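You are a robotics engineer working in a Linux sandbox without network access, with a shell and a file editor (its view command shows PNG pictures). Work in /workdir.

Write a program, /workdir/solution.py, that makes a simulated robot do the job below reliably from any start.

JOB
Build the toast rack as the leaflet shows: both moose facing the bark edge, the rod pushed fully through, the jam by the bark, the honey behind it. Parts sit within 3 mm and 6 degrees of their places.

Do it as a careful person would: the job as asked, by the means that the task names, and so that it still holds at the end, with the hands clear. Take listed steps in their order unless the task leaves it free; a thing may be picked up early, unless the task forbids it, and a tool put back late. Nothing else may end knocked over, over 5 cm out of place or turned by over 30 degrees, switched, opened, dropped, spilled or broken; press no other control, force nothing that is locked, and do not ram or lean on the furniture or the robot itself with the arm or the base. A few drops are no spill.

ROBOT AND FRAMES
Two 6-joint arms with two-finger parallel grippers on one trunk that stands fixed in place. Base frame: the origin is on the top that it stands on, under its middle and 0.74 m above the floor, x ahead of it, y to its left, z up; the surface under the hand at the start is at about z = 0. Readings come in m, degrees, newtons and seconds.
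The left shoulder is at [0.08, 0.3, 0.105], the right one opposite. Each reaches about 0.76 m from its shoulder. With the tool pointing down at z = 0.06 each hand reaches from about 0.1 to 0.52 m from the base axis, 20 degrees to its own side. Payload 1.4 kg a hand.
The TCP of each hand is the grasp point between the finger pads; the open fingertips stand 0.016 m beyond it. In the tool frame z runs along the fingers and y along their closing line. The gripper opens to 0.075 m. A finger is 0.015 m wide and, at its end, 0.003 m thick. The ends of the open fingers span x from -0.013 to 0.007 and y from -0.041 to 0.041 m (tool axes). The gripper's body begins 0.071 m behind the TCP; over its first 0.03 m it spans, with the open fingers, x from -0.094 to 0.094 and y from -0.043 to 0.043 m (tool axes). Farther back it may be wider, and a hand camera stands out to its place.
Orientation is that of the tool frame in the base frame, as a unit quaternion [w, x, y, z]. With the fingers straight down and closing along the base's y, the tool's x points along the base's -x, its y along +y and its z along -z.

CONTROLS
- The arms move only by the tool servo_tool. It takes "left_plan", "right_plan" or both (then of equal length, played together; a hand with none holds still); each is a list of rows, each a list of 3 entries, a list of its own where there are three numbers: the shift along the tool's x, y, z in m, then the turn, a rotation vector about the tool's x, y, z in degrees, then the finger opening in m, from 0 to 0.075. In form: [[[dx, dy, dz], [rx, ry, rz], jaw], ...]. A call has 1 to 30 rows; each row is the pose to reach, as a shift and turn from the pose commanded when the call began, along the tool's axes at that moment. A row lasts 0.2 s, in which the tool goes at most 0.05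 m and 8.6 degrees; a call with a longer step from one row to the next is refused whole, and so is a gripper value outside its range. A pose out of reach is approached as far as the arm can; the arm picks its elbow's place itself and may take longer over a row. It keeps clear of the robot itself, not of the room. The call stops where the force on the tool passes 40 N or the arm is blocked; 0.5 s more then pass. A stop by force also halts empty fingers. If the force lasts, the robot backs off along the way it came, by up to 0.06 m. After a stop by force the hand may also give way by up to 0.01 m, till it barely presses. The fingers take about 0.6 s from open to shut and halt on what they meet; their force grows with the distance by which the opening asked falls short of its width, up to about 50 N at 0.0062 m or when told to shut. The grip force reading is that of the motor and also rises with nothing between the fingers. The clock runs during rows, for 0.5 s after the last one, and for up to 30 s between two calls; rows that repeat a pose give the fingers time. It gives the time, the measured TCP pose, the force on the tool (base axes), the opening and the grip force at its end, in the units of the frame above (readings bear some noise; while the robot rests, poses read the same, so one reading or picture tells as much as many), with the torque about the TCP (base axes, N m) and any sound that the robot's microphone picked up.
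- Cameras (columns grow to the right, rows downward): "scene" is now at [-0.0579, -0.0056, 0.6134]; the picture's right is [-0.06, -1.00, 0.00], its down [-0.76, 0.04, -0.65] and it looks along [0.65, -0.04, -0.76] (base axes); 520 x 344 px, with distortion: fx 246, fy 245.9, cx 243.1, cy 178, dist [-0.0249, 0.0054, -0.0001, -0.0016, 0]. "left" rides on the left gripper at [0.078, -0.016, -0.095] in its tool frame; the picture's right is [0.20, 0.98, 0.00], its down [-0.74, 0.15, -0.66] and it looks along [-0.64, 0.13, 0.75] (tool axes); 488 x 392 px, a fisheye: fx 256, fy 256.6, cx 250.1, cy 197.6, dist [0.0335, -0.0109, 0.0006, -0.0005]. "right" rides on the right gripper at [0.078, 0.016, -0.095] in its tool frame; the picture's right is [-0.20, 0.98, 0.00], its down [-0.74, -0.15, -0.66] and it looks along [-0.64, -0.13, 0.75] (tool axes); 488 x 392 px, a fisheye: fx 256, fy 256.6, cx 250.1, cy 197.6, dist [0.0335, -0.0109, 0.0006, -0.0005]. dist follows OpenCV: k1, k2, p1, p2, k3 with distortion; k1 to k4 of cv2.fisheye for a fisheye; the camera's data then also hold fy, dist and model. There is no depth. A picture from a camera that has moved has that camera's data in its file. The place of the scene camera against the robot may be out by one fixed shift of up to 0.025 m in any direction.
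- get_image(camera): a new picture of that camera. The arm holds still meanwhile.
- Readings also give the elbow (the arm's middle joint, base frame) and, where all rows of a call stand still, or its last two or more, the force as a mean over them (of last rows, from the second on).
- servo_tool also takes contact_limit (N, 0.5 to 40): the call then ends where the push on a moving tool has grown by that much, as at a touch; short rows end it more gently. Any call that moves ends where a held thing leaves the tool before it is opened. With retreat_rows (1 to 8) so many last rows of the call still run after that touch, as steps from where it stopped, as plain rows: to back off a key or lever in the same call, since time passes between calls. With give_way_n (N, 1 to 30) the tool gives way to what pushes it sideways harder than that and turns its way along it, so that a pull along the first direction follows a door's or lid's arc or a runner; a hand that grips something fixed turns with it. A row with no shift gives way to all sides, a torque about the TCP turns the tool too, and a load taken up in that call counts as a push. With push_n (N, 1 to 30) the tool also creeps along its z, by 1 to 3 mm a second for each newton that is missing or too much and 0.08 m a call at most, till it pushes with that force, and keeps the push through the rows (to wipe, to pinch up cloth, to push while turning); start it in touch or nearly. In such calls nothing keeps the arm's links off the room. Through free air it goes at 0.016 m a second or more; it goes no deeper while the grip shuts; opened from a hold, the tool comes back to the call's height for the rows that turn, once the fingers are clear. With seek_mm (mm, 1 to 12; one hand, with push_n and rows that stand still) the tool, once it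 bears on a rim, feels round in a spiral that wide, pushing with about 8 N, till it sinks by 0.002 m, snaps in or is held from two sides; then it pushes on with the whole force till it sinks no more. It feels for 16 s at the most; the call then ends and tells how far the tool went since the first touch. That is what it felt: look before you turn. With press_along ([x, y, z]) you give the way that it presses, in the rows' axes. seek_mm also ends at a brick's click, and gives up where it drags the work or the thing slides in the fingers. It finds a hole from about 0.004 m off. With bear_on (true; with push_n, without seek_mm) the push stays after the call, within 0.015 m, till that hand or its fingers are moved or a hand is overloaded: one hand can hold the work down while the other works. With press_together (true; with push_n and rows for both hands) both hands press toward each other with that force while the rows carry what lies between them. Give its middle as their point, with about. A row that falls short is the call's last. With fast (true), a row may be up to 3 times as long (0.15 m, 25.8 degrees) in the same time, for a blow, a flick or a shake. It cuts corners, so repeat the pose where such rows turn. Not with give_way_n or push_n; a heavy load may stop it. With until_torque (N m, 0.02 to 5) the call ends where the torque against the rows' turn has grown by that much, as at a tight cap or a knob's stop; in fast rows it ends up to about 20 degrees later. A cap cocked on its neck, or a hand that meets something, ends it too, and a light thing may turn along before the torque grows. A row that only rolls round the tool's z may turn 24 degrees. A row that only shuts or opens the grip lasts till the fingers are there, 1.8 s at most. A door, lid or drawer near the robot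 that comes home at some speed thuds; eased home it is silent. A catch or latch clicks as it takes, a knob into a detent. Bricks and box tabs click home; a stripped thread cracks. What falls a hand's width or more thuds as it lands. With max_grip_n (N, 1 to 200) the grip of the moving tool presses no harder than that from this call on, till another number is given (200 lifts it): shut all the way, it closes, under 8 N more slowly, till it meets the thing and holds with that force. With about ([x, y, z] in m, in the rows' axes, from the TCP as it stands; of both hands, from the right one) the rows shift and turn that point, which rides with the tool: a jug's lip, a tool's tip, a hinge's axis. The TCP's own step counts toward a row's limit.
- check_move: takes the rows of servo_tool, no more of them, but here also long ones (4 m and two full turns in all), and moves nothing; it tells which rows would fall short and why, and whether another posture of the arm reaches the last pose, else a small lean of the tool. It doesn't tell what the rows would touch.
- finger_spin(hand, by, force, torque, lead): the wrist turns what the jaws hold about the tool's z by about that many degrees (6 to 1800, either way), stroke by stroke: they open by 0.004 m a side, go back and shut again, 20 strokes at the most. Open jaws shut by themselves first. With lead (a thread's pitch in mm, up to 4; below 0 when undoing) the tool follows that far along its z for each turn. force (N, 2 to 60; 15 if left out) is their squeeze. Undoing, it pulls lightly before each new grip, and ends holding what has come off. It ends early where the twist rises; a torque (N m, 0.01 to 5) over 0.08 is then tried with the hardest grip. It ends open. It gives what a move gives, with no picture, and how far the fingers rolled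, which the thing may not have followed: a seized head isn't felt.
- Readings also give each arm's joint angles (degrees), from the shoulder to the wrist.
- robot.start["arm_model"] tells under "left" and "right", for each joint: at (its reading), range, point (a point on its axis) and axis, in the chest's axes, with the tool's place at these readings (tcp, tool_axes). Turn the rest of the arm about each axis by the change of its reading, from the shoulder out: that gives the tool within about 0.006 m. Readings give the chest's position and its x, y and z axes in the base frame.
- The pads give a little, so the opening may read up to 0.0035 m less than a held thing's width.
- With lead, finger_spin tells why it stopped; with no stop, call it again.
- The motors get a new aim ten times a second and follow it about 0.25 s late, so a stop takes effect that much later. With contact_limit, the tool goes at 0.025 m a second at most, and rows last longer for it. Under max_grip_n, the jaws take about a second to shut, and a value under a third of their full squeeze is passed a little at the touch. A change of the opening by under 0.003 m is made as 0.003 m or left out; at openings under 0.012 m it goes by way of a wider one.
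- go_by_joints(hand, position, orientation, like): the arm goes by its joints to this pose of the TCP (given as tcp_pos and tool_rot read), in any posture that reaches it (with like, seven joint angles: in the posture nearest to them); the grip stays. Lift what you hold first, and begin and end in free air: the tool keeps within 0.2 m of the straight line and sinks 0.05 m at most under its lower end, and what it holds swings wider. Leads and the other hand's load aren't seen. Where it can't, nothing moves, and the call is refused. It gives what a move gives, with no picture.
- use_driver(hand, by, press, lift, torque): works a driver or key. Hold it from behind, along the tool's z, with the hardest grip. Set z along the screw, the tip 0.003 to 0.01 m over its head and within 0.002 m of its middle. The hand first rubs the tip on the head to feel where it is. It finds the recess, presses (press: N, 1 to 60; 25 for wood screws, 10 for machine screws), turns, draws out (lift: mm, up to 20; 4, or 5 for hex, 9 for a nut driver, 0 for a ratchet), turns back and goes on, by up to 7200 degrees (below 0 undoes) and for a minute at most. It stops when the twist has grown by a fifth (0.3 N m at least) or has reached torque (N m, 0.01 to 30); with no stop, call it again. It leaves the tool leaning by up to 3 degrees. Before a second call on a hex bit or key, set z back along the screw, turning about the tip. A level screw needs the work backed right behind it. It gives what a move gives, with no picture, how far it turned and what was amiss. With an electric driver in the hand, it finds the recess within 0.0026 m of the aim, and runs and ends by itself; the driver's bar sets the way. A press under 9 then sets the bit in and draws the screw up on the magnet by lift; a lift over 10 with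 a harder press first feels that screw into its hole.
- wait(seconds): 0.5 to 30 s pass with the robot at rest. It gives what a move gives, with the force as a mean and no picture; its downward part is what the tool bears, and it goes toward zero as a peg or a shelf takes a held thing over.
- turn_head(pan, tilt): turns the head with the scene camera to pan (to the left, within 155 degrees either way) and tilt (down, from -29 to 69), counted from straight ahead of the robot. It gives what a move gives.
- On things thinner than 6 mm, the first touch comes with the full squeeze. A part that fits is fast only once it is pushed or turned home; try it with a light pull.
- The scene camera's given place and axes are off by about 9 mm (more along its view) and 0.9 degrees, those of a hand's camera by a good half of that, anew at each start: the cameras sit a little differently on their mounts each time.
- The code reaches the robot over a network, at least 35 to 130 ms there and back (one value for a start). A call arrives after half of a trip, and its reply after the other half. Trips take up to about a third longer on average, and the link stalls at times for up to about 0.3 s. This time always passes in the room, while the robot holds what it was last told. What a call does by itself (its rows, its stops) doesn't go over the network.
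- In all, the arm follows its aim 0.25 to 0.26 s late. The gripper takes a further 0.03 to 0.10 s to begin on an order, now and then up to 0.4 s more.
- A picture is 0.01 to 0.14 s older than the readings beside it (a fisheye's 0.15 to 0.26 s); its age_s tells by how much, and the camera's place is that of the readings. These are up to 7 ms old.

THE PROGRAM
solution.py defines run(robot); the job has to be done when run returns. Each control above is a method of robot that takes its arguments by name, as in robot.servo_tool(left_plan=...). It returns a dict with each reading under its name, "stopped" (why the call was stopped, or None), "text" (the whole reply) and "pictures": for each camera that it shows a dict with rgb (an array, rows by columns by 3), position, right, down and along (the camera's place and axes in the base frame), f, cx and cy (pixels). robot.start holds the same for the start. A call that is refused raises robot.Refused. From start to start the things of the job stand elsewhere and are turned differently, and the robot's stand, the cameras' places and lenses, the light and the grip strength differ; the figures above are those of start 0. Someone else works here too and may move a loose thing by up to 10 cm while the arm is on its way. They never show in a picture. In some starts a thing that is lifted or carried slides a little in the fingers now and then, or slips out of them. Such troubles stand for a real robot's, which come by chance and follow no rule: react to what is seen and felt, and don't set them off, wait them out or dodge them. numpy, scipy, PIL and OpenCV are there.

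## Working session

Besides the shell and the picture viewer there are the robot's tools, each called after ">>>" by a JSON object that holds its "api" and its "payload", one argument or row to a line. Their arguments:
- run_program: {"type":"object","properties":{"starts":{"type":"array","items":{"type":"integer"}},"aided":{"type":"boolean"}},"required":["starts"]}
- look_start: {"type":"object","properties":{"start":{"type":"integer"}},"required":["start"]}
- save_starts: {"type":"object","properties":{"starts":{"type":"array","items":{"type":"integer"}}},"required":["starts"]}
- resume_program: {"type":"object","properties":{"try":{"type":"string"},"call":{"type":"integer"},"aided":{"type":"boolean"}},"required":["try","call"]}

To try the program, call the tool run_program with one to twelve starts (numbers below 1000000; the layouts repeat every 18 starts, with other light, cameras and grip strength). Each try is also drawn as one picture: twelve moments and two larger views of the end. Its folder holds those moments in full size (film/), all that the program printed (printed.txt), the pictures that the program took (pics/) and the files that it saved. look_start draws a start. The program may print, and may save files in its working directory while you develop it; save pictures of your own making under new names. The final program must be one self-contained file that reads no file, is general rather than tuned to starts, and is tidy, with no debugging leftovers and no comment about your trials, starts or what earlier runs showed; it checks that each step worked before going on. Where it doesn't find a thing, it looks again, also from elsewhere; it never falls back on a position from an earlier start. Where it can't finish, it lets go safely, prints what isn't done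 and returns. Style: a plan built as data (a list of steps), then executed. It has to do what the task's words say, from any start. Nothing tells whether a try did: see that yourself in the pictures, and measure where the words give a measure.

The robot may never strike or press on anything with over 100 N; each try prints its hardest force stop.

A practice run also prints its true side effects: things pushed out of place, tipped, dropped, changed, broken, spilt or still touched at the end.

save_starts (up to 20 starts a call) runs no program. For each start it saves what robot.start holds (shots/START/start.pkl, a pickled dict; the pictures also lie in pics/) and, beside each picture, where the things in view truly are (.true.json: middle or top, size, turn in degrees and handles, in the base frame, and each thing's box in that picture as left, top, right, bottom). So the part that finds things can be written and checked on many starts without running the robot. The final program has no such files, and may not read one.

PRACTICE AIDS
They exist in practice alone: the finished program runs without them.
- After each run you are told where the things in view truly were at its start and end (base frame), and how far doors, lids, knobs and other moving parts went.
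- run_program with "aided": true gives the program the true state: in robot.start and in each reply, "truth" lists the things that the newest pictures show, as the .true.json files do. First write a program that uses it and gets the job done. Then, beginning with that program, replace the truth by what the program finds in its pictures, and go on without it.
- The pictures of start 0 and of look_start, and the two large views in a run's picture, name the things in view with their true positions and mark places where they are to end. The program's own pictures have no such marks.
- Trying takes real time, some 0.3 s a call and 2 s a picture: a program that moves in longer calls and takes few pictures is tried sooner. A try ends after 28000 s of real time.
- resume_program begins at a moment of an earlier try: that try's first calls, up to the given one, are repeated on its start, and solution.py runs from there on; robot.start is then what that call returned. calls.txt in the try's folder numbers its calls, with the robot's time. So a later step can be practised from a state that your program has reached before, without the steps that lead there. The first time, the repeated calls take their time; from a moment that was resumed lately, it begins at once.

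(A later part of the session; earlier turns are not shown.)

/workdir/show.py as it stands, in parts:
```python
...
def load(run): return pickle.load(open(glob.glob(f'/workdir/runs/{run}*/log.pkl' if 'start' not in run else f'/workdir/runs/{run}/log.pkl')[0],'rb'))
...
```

```bash
cd /workdir && cat src/h_hold.py src/i_panel.py src/j_rod.py src/z_dev.py
```

```text
# ---------------------------------------------------------------- taking and leaving

UP = np.array([0.0, 0.0, 1.0])

# Where a thing is to stand: what carries it, and its pose there.
Place = namedtuple("Place", "parent local")

# A hand's pose in a thing's frame, and the thing's width between the fingers.
Grip = namedtuple("Grip", "hand pose width")

LIFT = 22.0


def coming_gap(width):
    return min(width + 26, OPEN - 4)


def leaving_gap(width):
    return width + 7


class Handler(Surveyor):
    """Takes things up, sets them into their places and lets them go."""

    def pose_at(self, place):
        return self.belief.pose(place.parent) @ place.local

    def offset(self, name, place):
        """The twist from a place to a thing."""
        return to_twist(inv(self.pose_at(place)) @ self.belief.pose(name))

    def margins(self, hand, name, poses, grips, gap, lift=LIFT):
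        """How well each grip suits a thing at its pose: 1 is roomy, and below 0 it cannot be done."""
        arm, shape, tools = self.arms[hand], self.belief.things[name].shape, poses @ grips
        joints, balls = arm.joints(tools), hand_balls(hand, gap)
        margins = (np.minimum(self.leeway(hand, joints), self.leeway(hand, arm.joints(shift(z=lift) @ tools))) - 2.5) / 10
        usable = np.flatnonzero(margins > 0)
        for some in (usable[k:k + 300] for k in range(0, len(usable), 300)):
            own = shape.distance(apply(np.broadcast_to(grips, tools.shape)[some], balls[:, :3])) - balls[:, 3]
            room = np.minimum(self.clearance(hand, joints[some], gap, but=[name], alone=True), own[:, balls[:, 3] > 0].min(1))
            margins[some] = np.minimum(margins[some], np.where(own.min(1) > 1, (room - 1.5) / 6, -1))
        return np.minimum(margins, 1)

    def way_out(self, hand, tool, gap=None, room=18.0):
        """The pose, straight up or back from a tight spot, at which the hand has room to travel."""
        arm, lengths, best = self.arms[hand], np.arange(0, 130, 5.0), (-np.inf, tool)
        for way in (UP, unit(UP - tool[:3, 2]), -tool[:3, 2], unit(-tool[:3, 2] * (1, 1, 0.3))):
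            tools = frame(origin=way * lengths[:, None]) @ tool
            joints = arm.joints(tools)
            count = np.cumprod(self.leeway(hand, joints) > 1.5).sum()
            if count:
                rooms = self.clearance(hand, joints[:count], gap)
                least = np.minimum.accumulate(np.minimum(rooms, 7))
                merits = np.where(least > min(rooms[0], 4) - 2.5, np.minimum(rooms, room) + least - lengths[:count] / 60 + way[2], -np.inf)
                best = max(best, (merits.max(), tools[merits.argmax()]), key=lambda entry: entry[0])
        return best[1]

    def look(self, hand, *names):
        """Refreshes the places of the named things and of all that stands near; gives those of the named that were seen."""
        eye = self.belief.pose(hand + " camera")[:3, 3]
        near = [name for name in self.landmarks() if name not in names and norm(self.belief.pose(name)[:3, 3] - eye) < 300]
        seen = self.snap(hand, *names, least=0.5)
        for name in near:
            self.belief.observe(self.album[-1], name, 0.75)
        return seen

    def take(self, name, grip):
        """Grips a thing and lifts it out of its place."""
        belief, hand = self.belief, grip.hand
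        miss = lambda: to_twist(inv(belief.pose(name) @ grip.pose) @ belief.pose(hand))
        self.make_way(hand)
        gap = coming_gap(grip.width)
        self.travel(hand, self.way_out(hand, belief.pose(name) @ grip.pose, gap), gap)
        seen = self.look(hand, name)
        note("before", seen)
        if not seen:
            self.last_seen[name] = belief.pose(name)
            raise Trouble(f"the {name} is not where it was")
        for _ in range(3):
            self.slide(hand, belief.pose(name) @ grip.pose, speed=50)
            seen = self.look(hand, name)
            note("at", seen, miss() * (1, 1, 1, 57.3, 57.3, 57.3))
            if norm(miss() / spread((3, 1.5, 3), 1.5), np.inf) < 1:
                break
        self.set_gap(hand, 0.0)
        if not grip.width - 4 < self.gap[hand] < grip.width + 2:
            raise Trouble(f"the fingers missed the {name}")
        pose, tool = belief.pose(name), grip.pose @ from_twist(miss() * (1, 0, 1, 0, 1, 0))
        belief.put(name, hand, inv(tool), spread((0.7, 0.25, 0.7), (0.3, 0.7, 0.3)), about=tool)
        self.held[hand] = name
        way = pose[:3, 2] if pose[2, 2] > 0.9 else UP
        self.slide(hand, frame(origin=way * LIFT) @ belief.pose(hand), speed=25)

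    def leave(self, hand, parent):
        """Opens the fingers a little and draws the hand away; the thing then rides on the parent."""
        name, self.held[hand] = self.held[hand], None
        self.belief.hand_over(name, parent)
        self.set_gap(hand, leaving_gap(self.gap[hand] + 0.8))
        self.slide(hand, self.way_out(hand, self.belief.pose(hand)), speed=50)

    def carrying(self, hand, pose):
        """The tool's pose when what it holds is at a pose."""
        return pose @ inv(self.belief.things[self.held[hand]].local)

    def second_opinion(self, hand, **limits):
        """Looks at what a hand holds with the other hand's camera."""
        name, other = self.held[hand], other_hand(hand)
        target = apply(self.belief.pose(name), [self.belief.things[name].shape.middle])[0]
        return self.view(other, target, **limits) and self.look(other, name)

    def insert(self, hand, place, tolerance):
        """Lines up what is held over a slot or well and lowers it until it bears."""
        belief, name = self.belief, self.held[hand]
        foot = shift(z=belief.things[name].shape.corners[:, 2].min())
        tool = lambda height: self.carrying(hand, self.pose_at(place) @ shift(z=height))
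        self.travel(hand, self.way_out(hand, tool(LIFT)))
        belief.loosen(name, spread((1.0, 0.1, 1.0), (0.1, 1.5, 0.1)), inv(belief.things[name].local))
        note("way in", self.look(hand, place.parent, name))
        for attempt in range(4):
            for _ in range(4):
                self.slide(hand, tool(TAB_DEPTH + 4), speed=40)
                seen = self.look(hand, place.parent)
                miss = to_twist(inv(self.pose_at(place) @ shift(z=TAB_DEPTH + 4) @ foot) @ belief.pose(name) @ foot)
                note("hover", len(seen), miss * (1, 1, 1, 57.3, 57.3, 57.3))
                if norm(miss / tolerance, np.inf) < 1:
                    break
            done = self.slide(hand, tool(TAB_DEPTH - 1), tool(-2), speed=12, contact_limit=8)
            note("down", done, self.offset(name, place) * (1, 1, 1, 57.3, 57.3, 57.3), self.reply[hand + "_ft_force"])
            if self.offset(name, place)[2] > 5:
                self.seek(hand, -UP, 5)
                note("sought", self.offset(name, place) * (1, 1, 1, 57.3, 57.3, 57.3))
            if self.offset(name, place)[2] < 5:
                self.leave(hand, place.parent)
                belief.put(name, place.parent, place.local, spread((0.5, 0.5, 1), (1.5, 0.5, 0.7)))
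                note("placed", name, self.look(hand, name), self.offset(name, place) * (1, 1, 1, 57.3, 57.3, 57.3))
                return
            self.slide(hand, shift(z=8) @ belief.pose(hand), speed=25)
            belief.loosen(name, spread((4, 0.1, 4), (0.1, 8, 0.1)), inv(belief.things[name].local))
            note("second opinion", self.second_opinion(hand, distance=(170, 300), slant=(30, 70)))
        raise Trouble(f"the {name} did not go in")


# ---------------------------------------------------------------- panels

def panel_grips(shape):
    """Tool poses on a panel's faces, and how little each is liked."""
    top = shape.corners[:, 2].max()
    spots = [(0, 49), (-18, 56), (-22, 67)] if shape is MOOSE else [(0, z) for z in np.arange(46, top - 7, 6)]
    table = np.array([(x, z, side, tilt) for x, z in spots for side in (0, 180) for tilt in range(-20, 75, 5)]).T
    x, z, side, tilt = table
    grips = shift(x, 0, z) @ turn("z", side) @ turn("y", -tilt) @ DOWN
    return grips, np.abs(tilt - 25) / 250 + (z + np.abs(x)) / 400


class PanelFitter(Handler):
    """Moves panels from seat to slot."""

    def free_seats(self):
        standing = [self.belief.pose(name)[:3, 3] for name in self.landmarks() if name != "block"]
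        places = [Place(board, seat) for board in PACKING for seat in SEATS]
        return [place for place in places if norm(standing - self.pose_at(place)[:3, 3], axis=1).min() > 15]

    def transfers(self, name, goal):
        """The best moves that take a panel to a slot, by way of free seats if need be: their margin and (grip, place)."""
        shape = self.belief.things[name].shape
        grips, dislikes = panel_grips(shape)
        turned = lambda place: [place, Place(place.parent, place.local @ turn("z", 180))]

        def rate(pose, gap):
            return np.concatenate([self.margins(hand, name, pose, grips, gap) for hand in HANDS])

        def link(taking, place, leaving):
            margins = np.minimum(taking, leaving)
            best = np.argmax(np.where(margins > 0, margins - np.tile(dislikes, 2), -9))
            return margins[best], [(Grip(HANDS[best // len(grips)], grips[best % len(grips)], THICKNESS), place)]

        ends = [(place, rate(self.pose_at(place), leaving_gap(THICKNESS))) for place in turned(goal)[:1 if shape is MOOSE else 2]]
        fronts, stops, best = [(1.0, [], rate(self.belief.pose(name), coming_gap(THICKNESS)))], None, (-1.0, [])
        for detours in range(3):
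            for so_far, moves, taking in fronts:
                for end in ends:
                    margin, last = link(taking, *end)
                    best = max(best, (min(margin, so_far) * 0.3 ** detours, moves + last), key=lambda entry: entry[0])
            if best[0] > 0.3 ** (detours + 1):
                break
            stops = stops or [(place, rate(self.pose_at(place), coming_gap(THICKNESS))) for seat in self.free_seats() for place in turned(seat)]
            fronts = [max(((min(so_far, margin), moves + last, stop[1]) for so_far, moves, taking in fronts
                           for margin, last in [link(taking, *stop)]), key=lambda entry: entry[0]) for stop in stops]
        return best

    def fit_panel(self, shape, slot):
        belief, goal = self.belief, Place("block", SLOTS[slot])
        loose = [name for name, thing in belief.things.items() if thing.shape is shape and thing.parent != "block"]
        loose.sort(key=lambda name: -norm(self.offset(name, Place("block", SLOTS[3]))[:3]))
        options = [(name, *self.transfers(name, goal)) for name in loose]
        name, margin, moves = max(options, key=lambda option: min(option[1], 0.4))
        if margin <= 0:
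            raise Trouble(f"no grip takes the {name} to slot {slot + 1}")
        note("plan", name, margin, [(g.hand, g.pose[:3, 3], round(np.degrees(np.arccos(-g.pose[2, 2]))), p.parent) for g, p in moves])
        for grip, place in moves:
            self.take(name, grip)
            self.insert(grip.hand, place, spread((0.6, 0.5, 2.5), (1.2, 1.0, 0.7)))


# ---------------------------------------------------------------- rod and jars

ROD_HOME = Place("block", SLOTS[-1] @ shift(0, -THICKNESS / 2, HOLE_HEIGHT) @ turn("x", -90))


def rod_at(depth):
    """The place of the rod with its point so far past the face of the last moose."""
    return Place("block", ROD_HOME.local @ shift(z=depth - ROD_LENGTH))


class Builder(PanelFitter):
    """Adds the round things, which may be gripped and set down at any turn about their axis."""

    def round_grip(self, name, grips, dislikes, width, places):
        """The best grip on a round thing, and the turn about its axis at which that grip suits all the places."""
        turns = turn("z", np.arange(0, 360, 10.0))
        around = (turns[:, None] @ grips).reshape(-1, 4, 4)
        best = 0.0, None, None
        for hand in HANDS:
            def rate(pose, gap, lift):
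                tools = pose @ around
                level = np.abs(tools[:, 2, 1]) / 2 + (1 + tools[:, 2, 2]) / 5
                return (self.margins(hand, name, pose, around, gap, lift) * (1 - level / 2)).reshape(len(turns), -1)
            taking = rate(self.belief.pose(name), coming_gap(width), LIFT)
            if taking.max() <= 0:
                continue
            leaving = np.min([rate(self.pose_at(place), leaving_gap(width), LIFT) for place in places], 0)
            merits = np.minimum(taking.max(0), leaving.max(0)) * (1 - dislikes)
            k = merits.argmax()
            first, last = turns[taking[:, k].argmax()], turns[leaving[:, k].argmax()]
            best = max(best, (merits[k], Grip(hand, first @ grips[k], width), last @ inv(first)), key=lambda entry: entry[0])
        if not best[1]:
            raise Trouble(f"no grip takes the {name} to its place")
        note("round", name, best[0], best[1].hand, to_twist(self.belief.pose(name) @ best[1].pose @ DOWN) * (1, 1, 1, 57.3, 57.3, 57.3),
             to_twist(self.pose_at(places[0]) @ best[2] @ best[1].pose @ DOWN) * (1, 1, 1, 57.3, 57.3, 57.3))
        return best[1:]

    def rod_depth(self):
        return self.offset("rod", rod_at(0))[2]

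    def thread_rod(self):
        """Takes the rod by its knob and feeds it through the holes until the panels carry it."""
        belief = self.belief
        side, lean = np.array([(side, lean) for side in (0, 180) for lean in range(0, 45, 5)]).T
        grips = shift(z=-11) @ turn("y", 90 - lean) @ turn("z", side) @ shift(z=-6)
        grip, roll = self.round_grip("rod", grips, np.abs(lean - 15) / 200, 18.0, [rod_at(-15), rod_at(115)])
        hand, other = grip.hand, other_hand(grip.hand)
        place = lambda depth: Place("block", rod_at(depth).local @ roll)
        tool = lambda depth: self.carrying(hand, self.pose_at(place(depth)))
        self.take("rod", grip)
        self.travel(hand, self.way_out(hand, tool(-25)))
        belief.loosen("rod", spread((2.0, 0.1, 2.0), (0.1, 3, 0.1)), inv(belief.things["rod"].local))
        self.look(hand, "block", "rod")
        self.slide(hand, tool(-20), speed=40)
        note("own", self.look(hand, "block", "rod"))
        target, yaw = self.pose_at(rod_at(-40))[:3, 3] + self.pose_at(ROD_HOME)[:3, 2] * ROD_LENGTH, yaw_of(belief.pose("block"))
        self.stroke = self.arms[hand].joints(np.array([tool(-5)]))
        for slant in ((5, 35), (55, 80)):
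            note("helper", self.view(other, target, (180, 330), slant, (yaw - 55, yaw + 30)) and self.look(other, "block", "rod"))
        self.stroke = []
        for _ in range(4):
            self.slide(hand, tool(-6), speed=20, contact_limit=10)
            seen = self.look(other, "block", "rod")
            tip = to_twist(inv(self.pose_at(place(-6)) @ shift(z=ROD_LENGTH)) @ belief.pose("rod") @ shift(z=ROD_LENGTH))
            note("rod", seen, tip * (1, 1, 1, 57.3, 57.3, 57.3))
            if norm(tip / spread((1.2, 1.2, 4), (0.8, 0.8, 10)), np.inf) < 1:
                break
        self.stand_by(other)
        for depth in (20, 50, 82, 115):
            done = self.slide(hand, tool(depth), speed=20, contact_limit=10)
            note("rod", depth, done, self.offset("rod", place(depth)) * (1, 1, 1, 57.3, 57.3, 57.3), self.reply[hand + "_ft_force"], self.look(hand, "block"))
            if self.rod_depth() < depth - 6:
                raise Trouble("the rod caught on a panel")
        depth = self.rod_depth()
        self.leave(hand, "block")
        belief.put("rod", "block", rod_at(depth).local, spread((0.7, 0.7, 2), (0.7, 0.7, 0.1)))
        note("left", self.look(hand, "block", "rod"), self.offset("rod", ROD_HOME) * (1, 1, 1, 57.3, 57.3, 57.3))

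    def push_rod(self):
        """Pushes the knob home with shut fingers."""
        belief, tips = self.belief, hand_balls("left", 0)
        side, lean = np.array([(side, lean) for side in (0, 90, 180, 270) for lean in range(5, 55, 5)]).T
        pushes = turn("y", 90 - lean) @ turn("z", side) @ shift(z=-12)
        points = apply(pushes, tips[tips[:, 3] == 0, :3])
        lead = np.where(norm(points[..., :2], axis=-1) < 9, points[..., 2], -99).max(1)
        pushes = shift(z=-KNOB_LENGTH - lead - 8) @ pushes
        grip, roll = self.round_grip("rod", pushes, np.abs(lean - 30) / 200, -7.0, [rod_at(ROD_LENGTH + 8)])
        hand, other = grip.hand, other_hand(grip.hand)
        tool = lambda depth: self.pose_at(rod_at(depth)) @ roll @ grip.pose
        extra = 0.0
        for _ in range(4):
            self.make_way(hand)
            self.travel(hand, self.way_out(hand, tool(self.rod_depth()), 0.0), 0.0)
            self.look(hand, "block", "rod")
            self.slide(hand, tool(self.rod_depth()), speed=40)
            self.look(hand, "block")
            self.slide(hand, tool(self.rod_depth() + 4), tool(ROD_LENGTH + 8 + extra), speed=20, contact_limit=10)
            note("push", extra, to_twist(inv(tool(ROD_LENGTH + 8)) @ belief.pose(hand))[:3] @ grip.pose[:3, :3].T)
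            self.slide(hand, tool(ROD_LENGTH - 8), speed=40)
            self.slide(hand, self.way_out(hand, belief.pose(hand)), speed=50)
            belief.put("rod", "block", ROD_HOME.local, spread((0.7, 0.7, 4), (0.5, 0.5, 0.1)))
            target, yaw, first = self.pose_at(ROD_HOME)[:3, 3], yaw_of(belief.pose("block")), len(self.album)
            for _ in range(2):
                if self.view(hand, target, (130, 260), (20, 70), (yaw, yaw + 45), self.album[first:]):
                    note("pushed", self.look(hand, "block", "rod"), self.offset("rod", ROD_HOME) * (1, 1, 1, 57.3, 57.3, 57.3))
            short = ROD_LENGTH - self.rod_depth()
            if short < 1.6:
                return
            extra += short - 0.6
        raise Trouble("the rod stands out")

    def fit_jar_in_well(self, name):
        well = Place("block", shift(*WELLS[name], JAR_HEIGHT / 2 - WELL_DEPTH))
        height, tilt = np.array([(height, tilt) for height in (20, 12, 4) for tilt in range(-60, 61, 15)]).T
        grips = shift(z=height) @ turn("y", tilt) @ DOWN
        grip, roll = self.round_grip(name, grips, np.abs(tilt) / 200 + height / 100, 42.6, [well])
        self.take(name, grip)
        self.insert(grip.hand, Place("block", well.local @ roll), spread((1.0, 1.0, 2.5), (2.5, 2.5, 20)))

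# ================================================================ DEV ONLY
import pickle as _pk, time as _time, traceback as _tb, zlib as _z
np.set_printoptions(precision=1, suppress=True, linewidth=200)
_LOG = []; _EV = []; _JOB = []; _T0 = _time.process_time()
class _Rec:
    def __init__(s, robot): s._r = robot; s.start = robot.start; s.Refused = robot.Refused; s.truth = {}; _LOG.append(('start', {}, robot.start)); s.n = 0
    def __getattr__(s, name):
        def call(**k):
            r = getattr(s._r, name)(**k); _LOG.append((name, k, r)); s.n = len(_LOG) - 1
            if r.get('stopped') or any('out of reach' in a for a in r): note('STOP', r.get('stopped'), [a for a in r if 'reach' in a])
            return r
        return call
def note(*a): 
    t = ' '.join(str(np.round(x, 2)) if isinstance(x, float) else str(x) for x in a); _EV.append(dict(kind='note', n=len(_LOG) - 1, text=t))
def say(*a): note(*a); print(len(_LOG) - 1, *a)
_pi = Picture.__init__
def _pinit(s, *a): _pi(s, *a); s.n = len(_LOG) - 1
Picture.__init__ = _pinit
_fo = fit_outline; _last = {}
def fit_outline(picture, shape, pose, cov, visible, guess=None):
    f = _fo(picture, shape, pose, cov, visible, guess); now = pose @ from_twist(f.twist)
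    o = visible(picture.outline(shape, now), f.twist); d = dict(fit=tuple(f), pose=now, maha=f.twist @ np.linalg.solve(cov, f.twist), sd=np.sqrt(np.diag(cov)))
    if len(o.points):
        px, n = picture.trace(o, now); off, found = picture.edges(px, n, o.tones, 2.0); d.update(px=px, off=off, found=found, px0=picture.trace(o, pose)[0])
    _last.clear(); _last.update(d); return f
_ob = Belief.observe
def _observe(s, picture, name, *a, **k):
    ok = _ob(s, picture, name, *a, **k); _EV.append(dict(_last, kind='fit', n=len(_LOG) - 1, pic=picture.n, hand=picture.hand, name=name, ok=ok, joints=picture.joints, gap=picture.gaps,
        poses={t: s.pose(t) for t in list(s.things) + list(HANDS)})); return ok
Belief.observe = _observe
def _save():
    job = _JOB[0] if _JOB else None
    state = dict(errors=job.belief.errors, poses={t: job.belief.pose(t) for t in job.belief.things}, mounts={h: to_twist(inv(job.mount[h]) @ job.belief.things[h + ' camera'].local) for h in HANDS}) if job else {}
    _pk.dump(dict(log=_LOG, ev=_EV, state=state), open('log.pkl', 'wb')); print('cpu', round(_time.process_time() - _T0), 'calls', len(_LOG))
_mi = Motion.__init__
def _minit(s, robot): _JOB.append(s); _mi(s, robot)
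Motion.__init__ = _minit
_run = globals().get('run')
def run(robot):
    try: (globals().get('experiment') or _run)(_Rec(robot))
    except Exception: print(_tb.format_exc()[-1500:])
    finally: _save()
def _dump(j, tag):
    b = j.belief; shapes = {id(v): k for k, v in globals().items() if isinstance(v, Solid)}
    th = {n: (t.parent, t.local, n if n in JARS else shapes.get(id(t.shape)), t.rows) for n, t in b.things.items()}
    keep = {k: v for k, v in j.__dict__.items() if k not in ('robot', 'arms', 'belief', 'album', 'reply', 'rng')}
    _pk.dump(dict(things=th, cov=b.cov, errors=b.errors, joints=b.joints, attrs=keep, start={k: _START[0][k] for k in ('arm_model', 'chest position')}), open(f'cp_{tag}_{len(_LOG) - 1}.pkl', 'wb'))
_START = []
def _restore(cls, robot):
    S = _pk.loads(_CP); j = cls.__new__(cls); _JOB.append(j); _START.append(S['start']); j.stroke = []; j.last_seen = {}; j.__dict__.update(S['attrs']); j.robot = robot; j.album = []; j.rng = np.random.default_rng(0)
    j.arms = {h: Arm(S['start'], h) for h in HANDS}; b = j.belief = Belief(j.arms); b.cov, b.errors, b.joints = S['cov'], S['errors'], S['joints']
    b.things = {n: Thing(p, l, JARS.get(s) or globals().get(s or ''), r) for n, (p, l, s, r) in S['things'].items()}; j.moved = True; j.rest(); return j
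def survey(cls, robot):
    if '_CP' in globals(): return _restore(cls, robot)
    j = cls(robot); _START.append(robot.start)
    for h in HANDS: j.rise(h)
    for h in HANDS: j.calibrate_camera(h)
    for h in HANDS: j.find_block(h)
    j.find_board('moose board',1); j.find_board('fir board',-1)
    j.floor=65; j.fence=j.belief.pose('moose board')[0,3]+150
    for n in JARS: j.find_jar(n)
    j.floor=0; _dump(j, 'survey'); return j
```

```bash
cd /workdir && cat show.py cpl.py fake.py calls.py; ls runs; du -sh runs; df -h . | tail -1
```

```text
"""show.py RUN [list A B] | [pics n1 n2 ..] """
import sys,pickle,numpy as np,cv2,glob
np.set_printoptions(precision=1,suppress=True,linewidth=220)
def load(run): return pickle.load(open(glob.glob(f'/workdir/runs/{run}*/log.pkl' if 'start' not in run else f'/workdir/runs/{run}/log.pkl')[0],'rb'))
def listing(D,a=0,b=10**9,only=None):
    for e in D['ev']:
        if a<=e['n']<=b:
            if e['kind']=='note': print(e['n'],'#',e['text'])
            elif only!='notes' and not (only=='bad' and e['ok']): f=e['fit']; print(e['n'],f"p{e['pic']}",e['hand'][0],e['name'],'ok' if e['ok'] else 'NO',f[2],f"{f[3]:.2f} m{e['maha']:.0f}",f[0]*[1,1,1,57.3,57.3,57.3])
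def image(D,n,s=1.5,crop=None,marks=True):
    p=list(D['log'][n][2]['pictures'].values())[0]; im=(255*(p['rgb'][:,:,::-1]/255.)**0.7).astype(np.uint8); im=cv2.resize(im,None,fx=s,fy=s,interpolation=cv2.INTER_CUBIC)
    last={}
    for e in D['ev']:
        if e['kind']=='fit' and e['pic']==n and 'px' in e: last[e['name']]=e
    for e in last.values() if marks else []:
        for x,x0,o,f in zip(e['px'],e['px0'],e['off'],e['found']):
            c=((0,255,0) if e['ok'] else (0,255,255)) if f and abs(o)<.9 else (0,0,255)
            cv2.circle(im,tuple(np.round((x+.5)*s-.5).astype(int).tolist()),1 if s>2 else 0,c,-1 if s>2 else 2)
    im=np.ascontiguousarray(im[::-1,::-1])
    if crop: im=np.ascontiguousarray(im[int(crop[1]*s):int(crop[3]*s),int(crop[0]*s):int(crop[2]*s)])
    cv2.putText(im,str(n),(5,22),0,0.7,(0,255,255),2); return im
def sheet(ims,cols,out='/workdir/v/a.png'):
    ims=list(ims)
    while len(ims)%cols: ims.append(ims[0]*0)
    cv2.imwrite(out,np.vstack([np.hstack(ims[r*cols:r*cols+cols]) for r in range(len(ims)//cols)]))
def allpics(D,a=0,b=10**9): return [i for i,e in enumerate(D['log']) if e[0]=='get_image' and a<=i<=b]
if __name__=='__main__':
    D=load(sys.argv[1]); m=sys.argv[2]; a=[int(x) for x in sys.argv[3:]]
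    if m in('list','notes','bad'): listing(D,*a,only=m)
    elif m=='range': ids=allpics(D,*a); c=3 if len(ids)<=6 else 4 if len(ids)<=12 else 5; sheet([image(D,n,{3:1.2,4:.9,5:.75}[c]) for n in ids],c)
    elif m=='pics': c=min(len(a),2 if len(a)<=4 else 3); sheet([image(D,n,{1:2.5,2:1.7,3:1.2}[c]) for n in a],c)
def state(D):
    S=D['state']; print({k:(tuple(np.round(v[:3,3]).astype(int).tolist()),round(float(np.degrees(np.arctan2(v[1,0],v[0,0]))),1)) for k,v in S['poses'].items() if 'b' in k or k in('jam','honey')})
    with np.printoptions(precision=2): print(np.hstack([S['errors']['left'],S['errors']['right']])); print({h:v*[1,1,1,57.3,57.3,57.3] for h,v in S['mounts'].items()})
"""load a checkpoint into a fake robot"""
from fake import *
import glob
lib.note=lambda *a:None
def restore(path,cls=None):
    S=pickle.load(open(glob.glob(path)[0],'rb')); cls=cls or Builder; n=int(path.split('start')[1].split('/')[0])%18
    j=cls.__new__(cls); j.stroke=[]; j.last_seen={}; j.__dict__.update(S['attrs']); j.album=[]; j.rng=np.random.default_rng(0); f=j.robot=Fake(n)
    j.arms={h:Arm(S['start'],h) for h in HANDS}; b=j.belief=Belief(j.arms); b.cov,b.errors,b.joints=S['cov'],S['errors'],S['joints']
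    b.things={n:Thing(p,l,JARS.get(s) or vars(lib).get(s or ''),r) for n,(p,l,s,r) in S['things'].items()}
    for h in HANDS:
        f.P[h]=j.arms[h].pose(j.joints[h]); f.r[h+'_tcp_pos']=f.P[h][:3,3]/1000; f.r[h+'_tool_rot']=np.roll(Rotation.from_matrix(f.P[h][:3,:3]).as_quat(),1); f.r[h+'_finger_gap']=j.gap[h]/1000; f.K[h]=j.mount[h]
    return j
"""kinematic stand-in for planning tests"""
import pickle,sys,time,numpy as np, lib
from lib import *
from feas import truth
np.set_printoptions(precision=1,suppress=True,linewidth=200)
class Fake:
    class Refused(Exception): pass
    def __init__(s,n):
        s.start=pickle.load(open(f'shots/{n}/start.pkl','rb')); s.r=dict(s.start); s.rows=0; s.calls=0; s.pics=0
        s.P={h:frame(Rotation.from_quat(np.roll(s.r[h+'_tool_rot'],-1)).as_matrix(),np.array(s.r[h+'_tcp_pos'])*1000) for h in HANDS}
        s.K={h:inv(s.P[h])@camera_pose(s.start['pictures'][h]) for h in HANDS}; s.width=lambda h:0.006
    def servo_tool(s,**k):
        s.calls+=1
        for h in HANDS:
            rows=k.get(h+'_plan')
            if rows:
                assert len(rows)<=30; M=[np.eye(4)]+[from_twist(np.r_[np.array(r[0])*1000,np.radians(r[1])]) for r in rows]
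                d=to_twist(inv(np.array(M[:-1]))@np.array(M[1:])); assert norm(d[:,:3],axis=1).max()<50 and np.degrees(norm(d[:,3:],axis=1)).max()<8.6,d
                s.P[h]=s.P[h]@M[-1]; s.r[h+'_tcp_pos']=s.P[h][:3,3]/1000; s.r[h+'_tool_rot']=np.roll(Rotation.from_matrix(s.P[h][:3,:3]).as_quat(),1); s.r[h+'_finger_gap']=max(rows[-1][2],s.width(h)); s.rows+=len(rows)
        return dict(s.r)
    def wait(s,seconds): s.calls+=1; return dict(s.r)
    def get_image(s,camera):
        s.pics+=1; C=s.P[camera]@s.K[camera]; return {'pictures':{camera:dict(s.start['pictures'][camera],position=C[:3,3]/1000,right=C[:3,0],down=C[:3,1],along=C[:3,2])}}
def furnish(j,n,jars=True):
    T={t['name']:t for t in truth(n)}; b=j.belief; sg=spread(.1,.1)
    P=lambda n,z:shift(*np.array(T[n]['centre'][:2])*1000,z)@turn('z',T[n]['yaw']+90)
    b.put('block',None,P('slotted maple block',34),sg,BLOCK)
    for name,t in (('moose board','moose parts board'),('fir board','fir parts board')):
        b.put(name,None,P(t,0),sg,BOARD)
        for part,(shape,local) in PACKING[name].items(): b.put(part,name,local,sg,shape)
    for name in JARS if jars else ():
        t=T.get(f'mini {name} jar')
        if t: b.put(name,None,shift(*np.array(t['centre'])*1000)@turn('z',t['yaw']+90)@turn('x',t['tilt']),sg,JARS[name])
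    return T
from show import *
D=load(sys.argv[1]); a,b=map(int,sys.argv[2:4]); key=sys.argv[4] if len(sys.argv)>4 else None
for n in range(a,min(b+1,len(D['log']))):
    name,k,r=D['log'][n]; h='left' if 'left_plan' in k else 'right' if 'right_plan' in k else None
    if h: print(n,f"{r['time']:.1f}",h[0],len(k[h+'_plan']),np.array(k[h+'_plan'][-1][0])*1000,round(k[h+'_plan'][-1][2]*1000),{a:b for a,b in k.items() if 'plan' not in a and a!='press_along'},'tcp',np.array(r[h+'_tcp_pos'])*1000,'F',r[h+'_ft_force'],'gap',r[h+'_finger_gap'],r[h+'_finger_force'],(r['stopped'] or '')[:90],[f'{a}:{b}' for a,b in r.items() if not a.startswith(('left_','right_','chest','head')) and a not in('time','text','stopped','pictures','truth')])
    elif name=='get_image' and key: print(n,'   ',[(t['centre'],t['yaw'],t['tilt']) for t in r.get('truth',[]) if key in t['name']])
002_start2
003_start0
004_start0
004_start4
005_start0
006_start0
006_start2
007_start0
007_start2
008_start1
008_start16
009_start1
009_start16
010_start0
011_start0
012_start14
012_start3
013_start14
014_start3
015_start19
015_start20
015_start22
015_start23
015_start24
015_start25
015_start26
015_start27
1020M	runs
/dev/vda        252G  2.5G   79G   4% /
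```

View /workdir/start0/pics/000_scene.png

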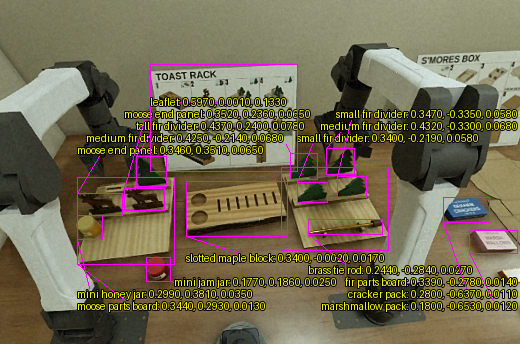

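```bash
cd /workdir && ls runs/014_start3 runs/015_start24 | head -60; cat feas.py | head -20; python -c "
import json
for t in json.load(open('shots/0/pics/000_scene.true.json')) if isinstance(json.load(open('shots/0/pics/000_scene.true.json')),list) else json.load(open('shots/0/pics/000_scene.true.json'))['things']: print({k:v for k,v in t.items() if k!='box'})
"; ls shots
```

```text
runs/014_start3:
calls.txt
cp_honey_100.pkl
cp_jam_80.pkl
cp_push_58.pkl
cp_thread_43.pkl
film
film.png
log.pkl
pics
printed.txt
solution.py

runs/015_start24:
calls.txt
cp_push_341.pkl
cp_slot0_114.pkl
cp_slot1_144.pkl
cp_slot2_192.pkl
cp_slot3_242.pkl
cp_slot4_222.pkl
cp_slot5_168.pkl
cp_slot6_268.pkl
cp_survey_85.pkl
cp_thread_310.pkl
cp_trouble_353.pkl
film
film.png
log.pkl
pics
printed.txt
solution.py
from lib import *
import pickle,json
np.set_printoptions(precision=0,suppress=True,linewidth=200)
def truth(s):
    out={}
    import glob
    for f in glob.glob(f'shots/{s}/pics/*.true.json'):
        for t in json.load(open(f))['things']: out[(t['name'],tuple(t['centre']))]=t
    return list(out.values())
if __name__=='__main__':
  for s in range(18):
    st=pickle.load(open(f'shots/{s}/start.pkl','rb')); T={t['name']:t for t in truth(s)}
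    P=lambda n,z:shift(*np.array(T[n]['centre'][:2])*1000,z)@turn('z',T[n]['yaw']+90)
    try: B=P('slotted maple block',34); bo={'moose board':P('moose parts board',0),'fir board':P('fir parts board',0)}
    except KeyError as e: print(s,'missing',e); continue
    arms={h:Arm(st,h) for h in HANDS}; line=f"{s:2d} B{B[:2,3]} leaf{T['leaflet']['centre'][0] if 'leaflet' in T else 0:.3f} "
    for b,n,k,z in [('moose board','first moose',0,48),('moose board','second moose',0,48),('moose board','first moose',6,48),('moose board','second moose',6,48),('fir board','first small fir',1,60),('fir board','second small fir',5,60),('fir board','first medium fir',2,78),('fir board','second medium fir',4,78),('moose board','tall fir',3,98)]:
        best=(-99,)
        tl=np.arange(-20,71,5.); G=shift(z=z)@turn('y',-tl)@DOWN
        for h in HANDS:
{'name': 'slotted maple block', 'centre': [0.34, -0.002, 0.017], 'size': [0.265, 0.122, 0.034], 'yaw': -85.0, 'tilt': 0, 'foot_top_z': [0.0, 0.034]}
{'name': 'moose end panel', 'centre': [0.346, 0.351, 0.065], 'size': [0.08, 0.006, 0.104], 'yaw': -87.0, 'tilt': 0, 'foot_top_z': [0.013, 0.116]}
{'name': 'small fir divider', 'centre': [0.34, -0.219, 0.058], 'size': [0.08, 0.006, 0.092], 'yaw': -86.0, 'tilt': 0, 'foot_top_z': [0.013, 0.104]}
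{'name': 'medium fir divider', 'centre': [0.425, -0.214, 0.068], 'size': [0.08, 0.006, 0.112], 'yaw': -86.0, 'tilt': 0, 'foot_top_z': [0.013, 0.124]}
{'name': 'tall fir divider', 'centre': [0.437, 0.24, 0.078], 'size': [0.08, 0.006, 0.132], 'yaw': -87.0, 'tilt': 0, 'foot_top_z': [0.013, 0.144]}
{'name': 'medium fir divider', 'centre': [0.432, -0.33, 0.068], 'size': [0.08, 0.006, 0.112], 'yaw': -86.0, 'tilt': 0, 'foot_top_z': [0.013, 0.124]}
{'name': 'small fir divider', 'centre': [0.347, -0.335, 0.058], 'size': [0.08, 0.006, 0.092], 'yaw': -86.0, 'tilt': 0, 'foot_top_z': [0.013, 0.104]}
{'name': 'moose end panel', 'centre': [0.352, 0.236, 0.065], 'size': [0.08, 0.006, 0.104], 'yaw': -87.0, 'tilt': 0, 'foot_top_z': [0.013, 0.116]}
{'name': 'brass tie rod', 'centre': [0.244, -0.284, 0.027], 'size': [0.194, 0.019, 0.019], 'yaw': -86.0, 'tilt': 11, 'foot_top_z': [0.016, 0.038]}
{'name': 'mini jam jar', 'centre': [0.177, 0.186, 0.025], 'size': [0.043, 0.043, 0.049], 'yaw': -101.0, 'tilt': 0, 'foot_top_z': [0.0, 0.049]}
{'name': 'mini honey jar', 'centre': [0.299, 0.381, 0.035], 'size': [0.043, 0.043, 0.049], 'yaw': -130.0, 'tilt': 0, 'foot_top_z': [0.01, 0.059]}
{'name': 'moose parts board', 'centre': [0.344, 0.293, 0.013], 'size': [0.23, 0.25, 0.026], 'yaw': -87.0, 'tilt': 0, 'foot_top_z': [0.0, 0.026]}
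{'name': 'fir parts board', 'centre': [0.339, -0.278, 0.014], 'size': [0.23, 0.25, 0.028], 'yaw': -86.0, 'tilt': 0, 'foot_top_z': [0.0, 0.028]}
{'name': 'leaflet', 'centre': [0.597, 0.001, 0.133], 'size': [0.42, 0.193, 0.265], 'yaw': -91.0, 'tilt': 0, 'foot_top_z': [0.0, 0.265]}
{'name': 'cracker pack', 'centre': [0.28, -0.637, 0.011], 'size': [0.105, 0.055, 0.022], 'yaw': -88.0, 'tilt': 0, 'foot_top_z': [0.0, 0.022]}
{'name': 'marshmallow pack', 'centre': [0.18, -0.653, 0.012], 'size': [0.075, 0.052, 0.024], 'yaw': -94.0, 'tilt': 0, 'foot_top_z': [0.0, 0.024]}
0
1
10
11
12
13
14
15
16
17
2
3
4
5
6
7
8
9
```

```bash
cd /workdir && ls -la runs/015*/log.pkl runs/012*/log.pkl runs/013*/log.pkl; for r in 012_start14 012_start3 013_start14 015_start19 015_start24; do echo == $r; cat runs/$r/printed.txt | tail -3 | cut -c1-200; python show.py $r notes | grep -E "way in|placed|before|STOP" | cut -c1-150 | awk 'NR<=40' | grep -vE "STOP.*(contact|touch)" ; done 2>&1 | cut -c1-130 | head -120
```

```text
-rw-r--r-- 1 agent agent 34800198 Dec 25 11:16 runs/012_start14/log.pkl
-rw-r--r-- 1 agent agent 58347845 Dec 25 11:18 runs/012_start3/log.pkl
-rw-r--r-- 1 agent agent 49853204 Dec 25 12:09 runs/015_start19/log.pkl
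-rw-r--r-- 1 agent agent 61451102 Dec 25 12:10 runs/015_start24/log.pkl
== 012_start14
<run_path>.Trouble: the first small fir did not go in

cpu 14 calls 187
90 # before ['first moose']
98 # way in ['block', 'first moose']
109 # placed first moose ['first moose'] [ 0.3  0.2  0.4  0.1 -0.  -0.4]
114 # before ['second small fir']
122 # way in ['block', 'second small fir']
136 # placed second small fir ['second small fir'] [ 0.   0.1 -0.2 -0.2 -0.  -0.2]
141 # before ['first small fir']
149 # way in ['block', 'first small fir']
156 # STOP stopped in row 7 (left hand): the force on the tool changed by as much as was asked; the commanded pose now lies on the
166 # STOP stopped in row 6 (left hand): the force on the tool changed by as much as was asked; the commanded pose now lies on the
179 # STOP stopped in row 6 (left hand): the force on the tool changed by as much as was asked; the commanded pose now lies on the
186 # STOP stopped in row 7 (left hand): the force on the tool changed by as much as was asked; the commanded pose now lies on the
== 012_start3
<run_path>.Trouble: the rod caught on a panel

cpu 21 calls 310
89 # before ['first moose']
97 # way in ['block', 'first moose']
107 # STOP stopped in row 11 (left hand): the force on the tool changed by as much as was asked; the commanded pose now lies on th
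111 # placed first moose ['first moose'] [-0.2 -0.3  0.1 -0.7  0.1 -0.1]
116 # before ['second small fir']
124 # way in ['block', 'second small fir']
138 # placed second small fir ['second small fir'] [ 0.2  0.1  0.2 -0.2 -0.   0.2]
143 # before ['first small fir']
151 # way in ['block', 'first small fir']
165 # placed first small fir ['first small fir'] [ 0.2 -0.4  0.3 -0.3  0.2  0.5]
170 # before ['second medium fir']
178 # way in ['block', 'second medium fir']
192 # placed second medium fir ['second medium fir'] [-0.1  0.1  0.3  0.2 -0.1 -0.5]
197 # before ['first medium fir']
205 # way in ['block', 'first medium fir']
216 # placed first medium fir ['first medium fir'] [-0.   0.   0.4  0.2 -0.  -0.2]
220 # before ['tall fir']
228 # way in ['block', 'tall fir']
236 # placed tall fir ['tall fir'] [-0.1 -0.3  0.1 -0.  -0.2  0.1]
240 # before ['second moose']
248 # way in ['block', 'second moose']
255 # STOP stopped in row 11 (left hand): the force on the tool changed by as much as was asked; the commanded pose now lies on th
259 # placed second moose ['second moose'] [-0.1 -0.1  0.1 -0.3 -0.1  0.2]
264 # before ['rod']
302 # STOP None ['right hand out of reach, approached as far as the arm can']
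306 # STOP None ['right hand out of reach, approached as far as the arm can']
== 013_start14
[([0.338, 0.009, 0.017], -88.0, 0), ([0.344, -0.077, 0.067], 3.0, 2), ([0.339, 0.026, 0.066], 2.0, 0)]
open 262.9 [0.3545, -0.0666, 0.0783] [0.5, -0.4, 0.2] None []
[([0.338, 0.009, 0.017], -88.0, 0), ([0.343, -0.078, 0.066], 2.0, 0), ([0.339, 0.026, 0.066], 2.0, 0)]
Traceback (most recent call last):
  File "/workdir/show.py", line 28, in <module>
    D=load(sys.argv[1]); m=sys.argv[2]; a=[int(x) for x in sys.argv[3:]]
  File "/workdir/show.py", line 4, in load
    def load(run): return pickle.load(open(glob.glob(f'/workdir/runs/{run}*/log.pkl' if 'start' not in run else f'/workdir/runs/{r
                                           ~~~~~~~~~~~~~~~~~~~~~~~~~~~~~~~~~~~~~~~~~~~~~~~~~~~~~~~~~~~~~~~~~~~~~~~~~~~~~~~~~~~~~~~
IndexError: list index out of range
== 015_start19
280 the tall fir did not go in
cpu 154 calls 282
91 # before ['second moose']
99 # way in ['block', 'second moose']
103 # STOP stopped in row 11 (left hand): the force on the tool changed by as much as was asked; the commanded pose now lies on th
107 # placed second moose ['second moose'] [-0.  -0.4 -0.  -0.3  0.2 -0.2]
111 # before ['second small fir']
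122 # way in ['block', 'second small fir']
133 # placed second small fir ['second small fir'] [ 0.2 -0.2  0.  -0.3  0.3 -0.2]
137 # before ['first small fir']
145 # way in ['block', 'first small fir']
162 # placed first small fir ['first small fir'] [-0.1  0.   0.3  0.2  0.1  0.4]
166 # before ['second medium fir']
174 # way in ['block', 'second medium fir']
191 # placed second medium fir ['second medium fir'] [ 0.2  0.1  0.4 -0.1  0.2  0. ]
195 # before ['first medium fir']
203 # way in ['block', 'first medium fir']
220 # placed first medium fir ['first medium fir'] [ 0.1  0.3  0.1 -0.1  0.1  0.2]
224 # before ['tall fir']
232 # way in ['block', 'tall fir']
245 # STOP stopped in row 6 (left hand): the force on the tool changed by as much as was asked; the commanded pose now lies on the
260 # STOP stopped in row 7 (left hand): the force on the tool changed by as much as was asked; the commanded pose now lies on the
269 # STOP stopped in row 7 (left hand): the force on the tool changed by as much as was asked; the commanded pose now lies on the
278 # STOP stopped in row 6 (left hand): the force on the tool changed by as much as was asked; the commanded pose now lies on the
== 015_start24
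352 the jam slipped out of the left hand
cpu 164 calls 354
89 # before ['first moose']
97 # way in ['block', 'first moose']
114 # placed first moose ['first moose'] [ 0.2 -0.3 -0.4 -0.4  0.4 -0.1]
119 # before ['second small fir']
127 # way in ['block', 'second small fir']
144 # placed second small fir ['second small fir'] [-0.2  0.   0.3 -0.  -0.1 -0.2]
149 # before ['first small fir']
157 # way in ['block', 'first small fir']
168 # placed first small fir ['first small fir'] [0.1 0.1 0.2 0.3 0.1 0.6]
173 # before ['second medium fir']
181 # way in ['block', 'second medium fir']
192 # placed second medium fir ['second medium fir'] [-0.2 -0.1 -0.6 -0.  -0.  -0.1]
197 # before ['first medium fir']
205 # way in ['block', 'first medium fir']
222 # placed first medium fir ['first medium fir'] [ 0.   0.3 -0.5  0.2 -0.  -0.4]
226 # before ['tall fir']
234 # way in ['block', 'tall fir']
242 # placed tall fir ['tall fir'] [-0.1 -0.2 -0.  -0.1 -0.1 -0.2]
246 # before ['second moose']
254 # way in ['block', 'second moose']
268 # placed second moose ['second moose'] [ 0.2 -0.3 -0.3 -0.2  0.6 -0.4]
273 # before ['rod']
346 # before ['jam']
352 # STOP stopped in row 7 (left hand): the held thing left the tool; the commanded pose is now the measured one []ls: cannot access 'runs/013*/log.pkl': No such file or directory
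```

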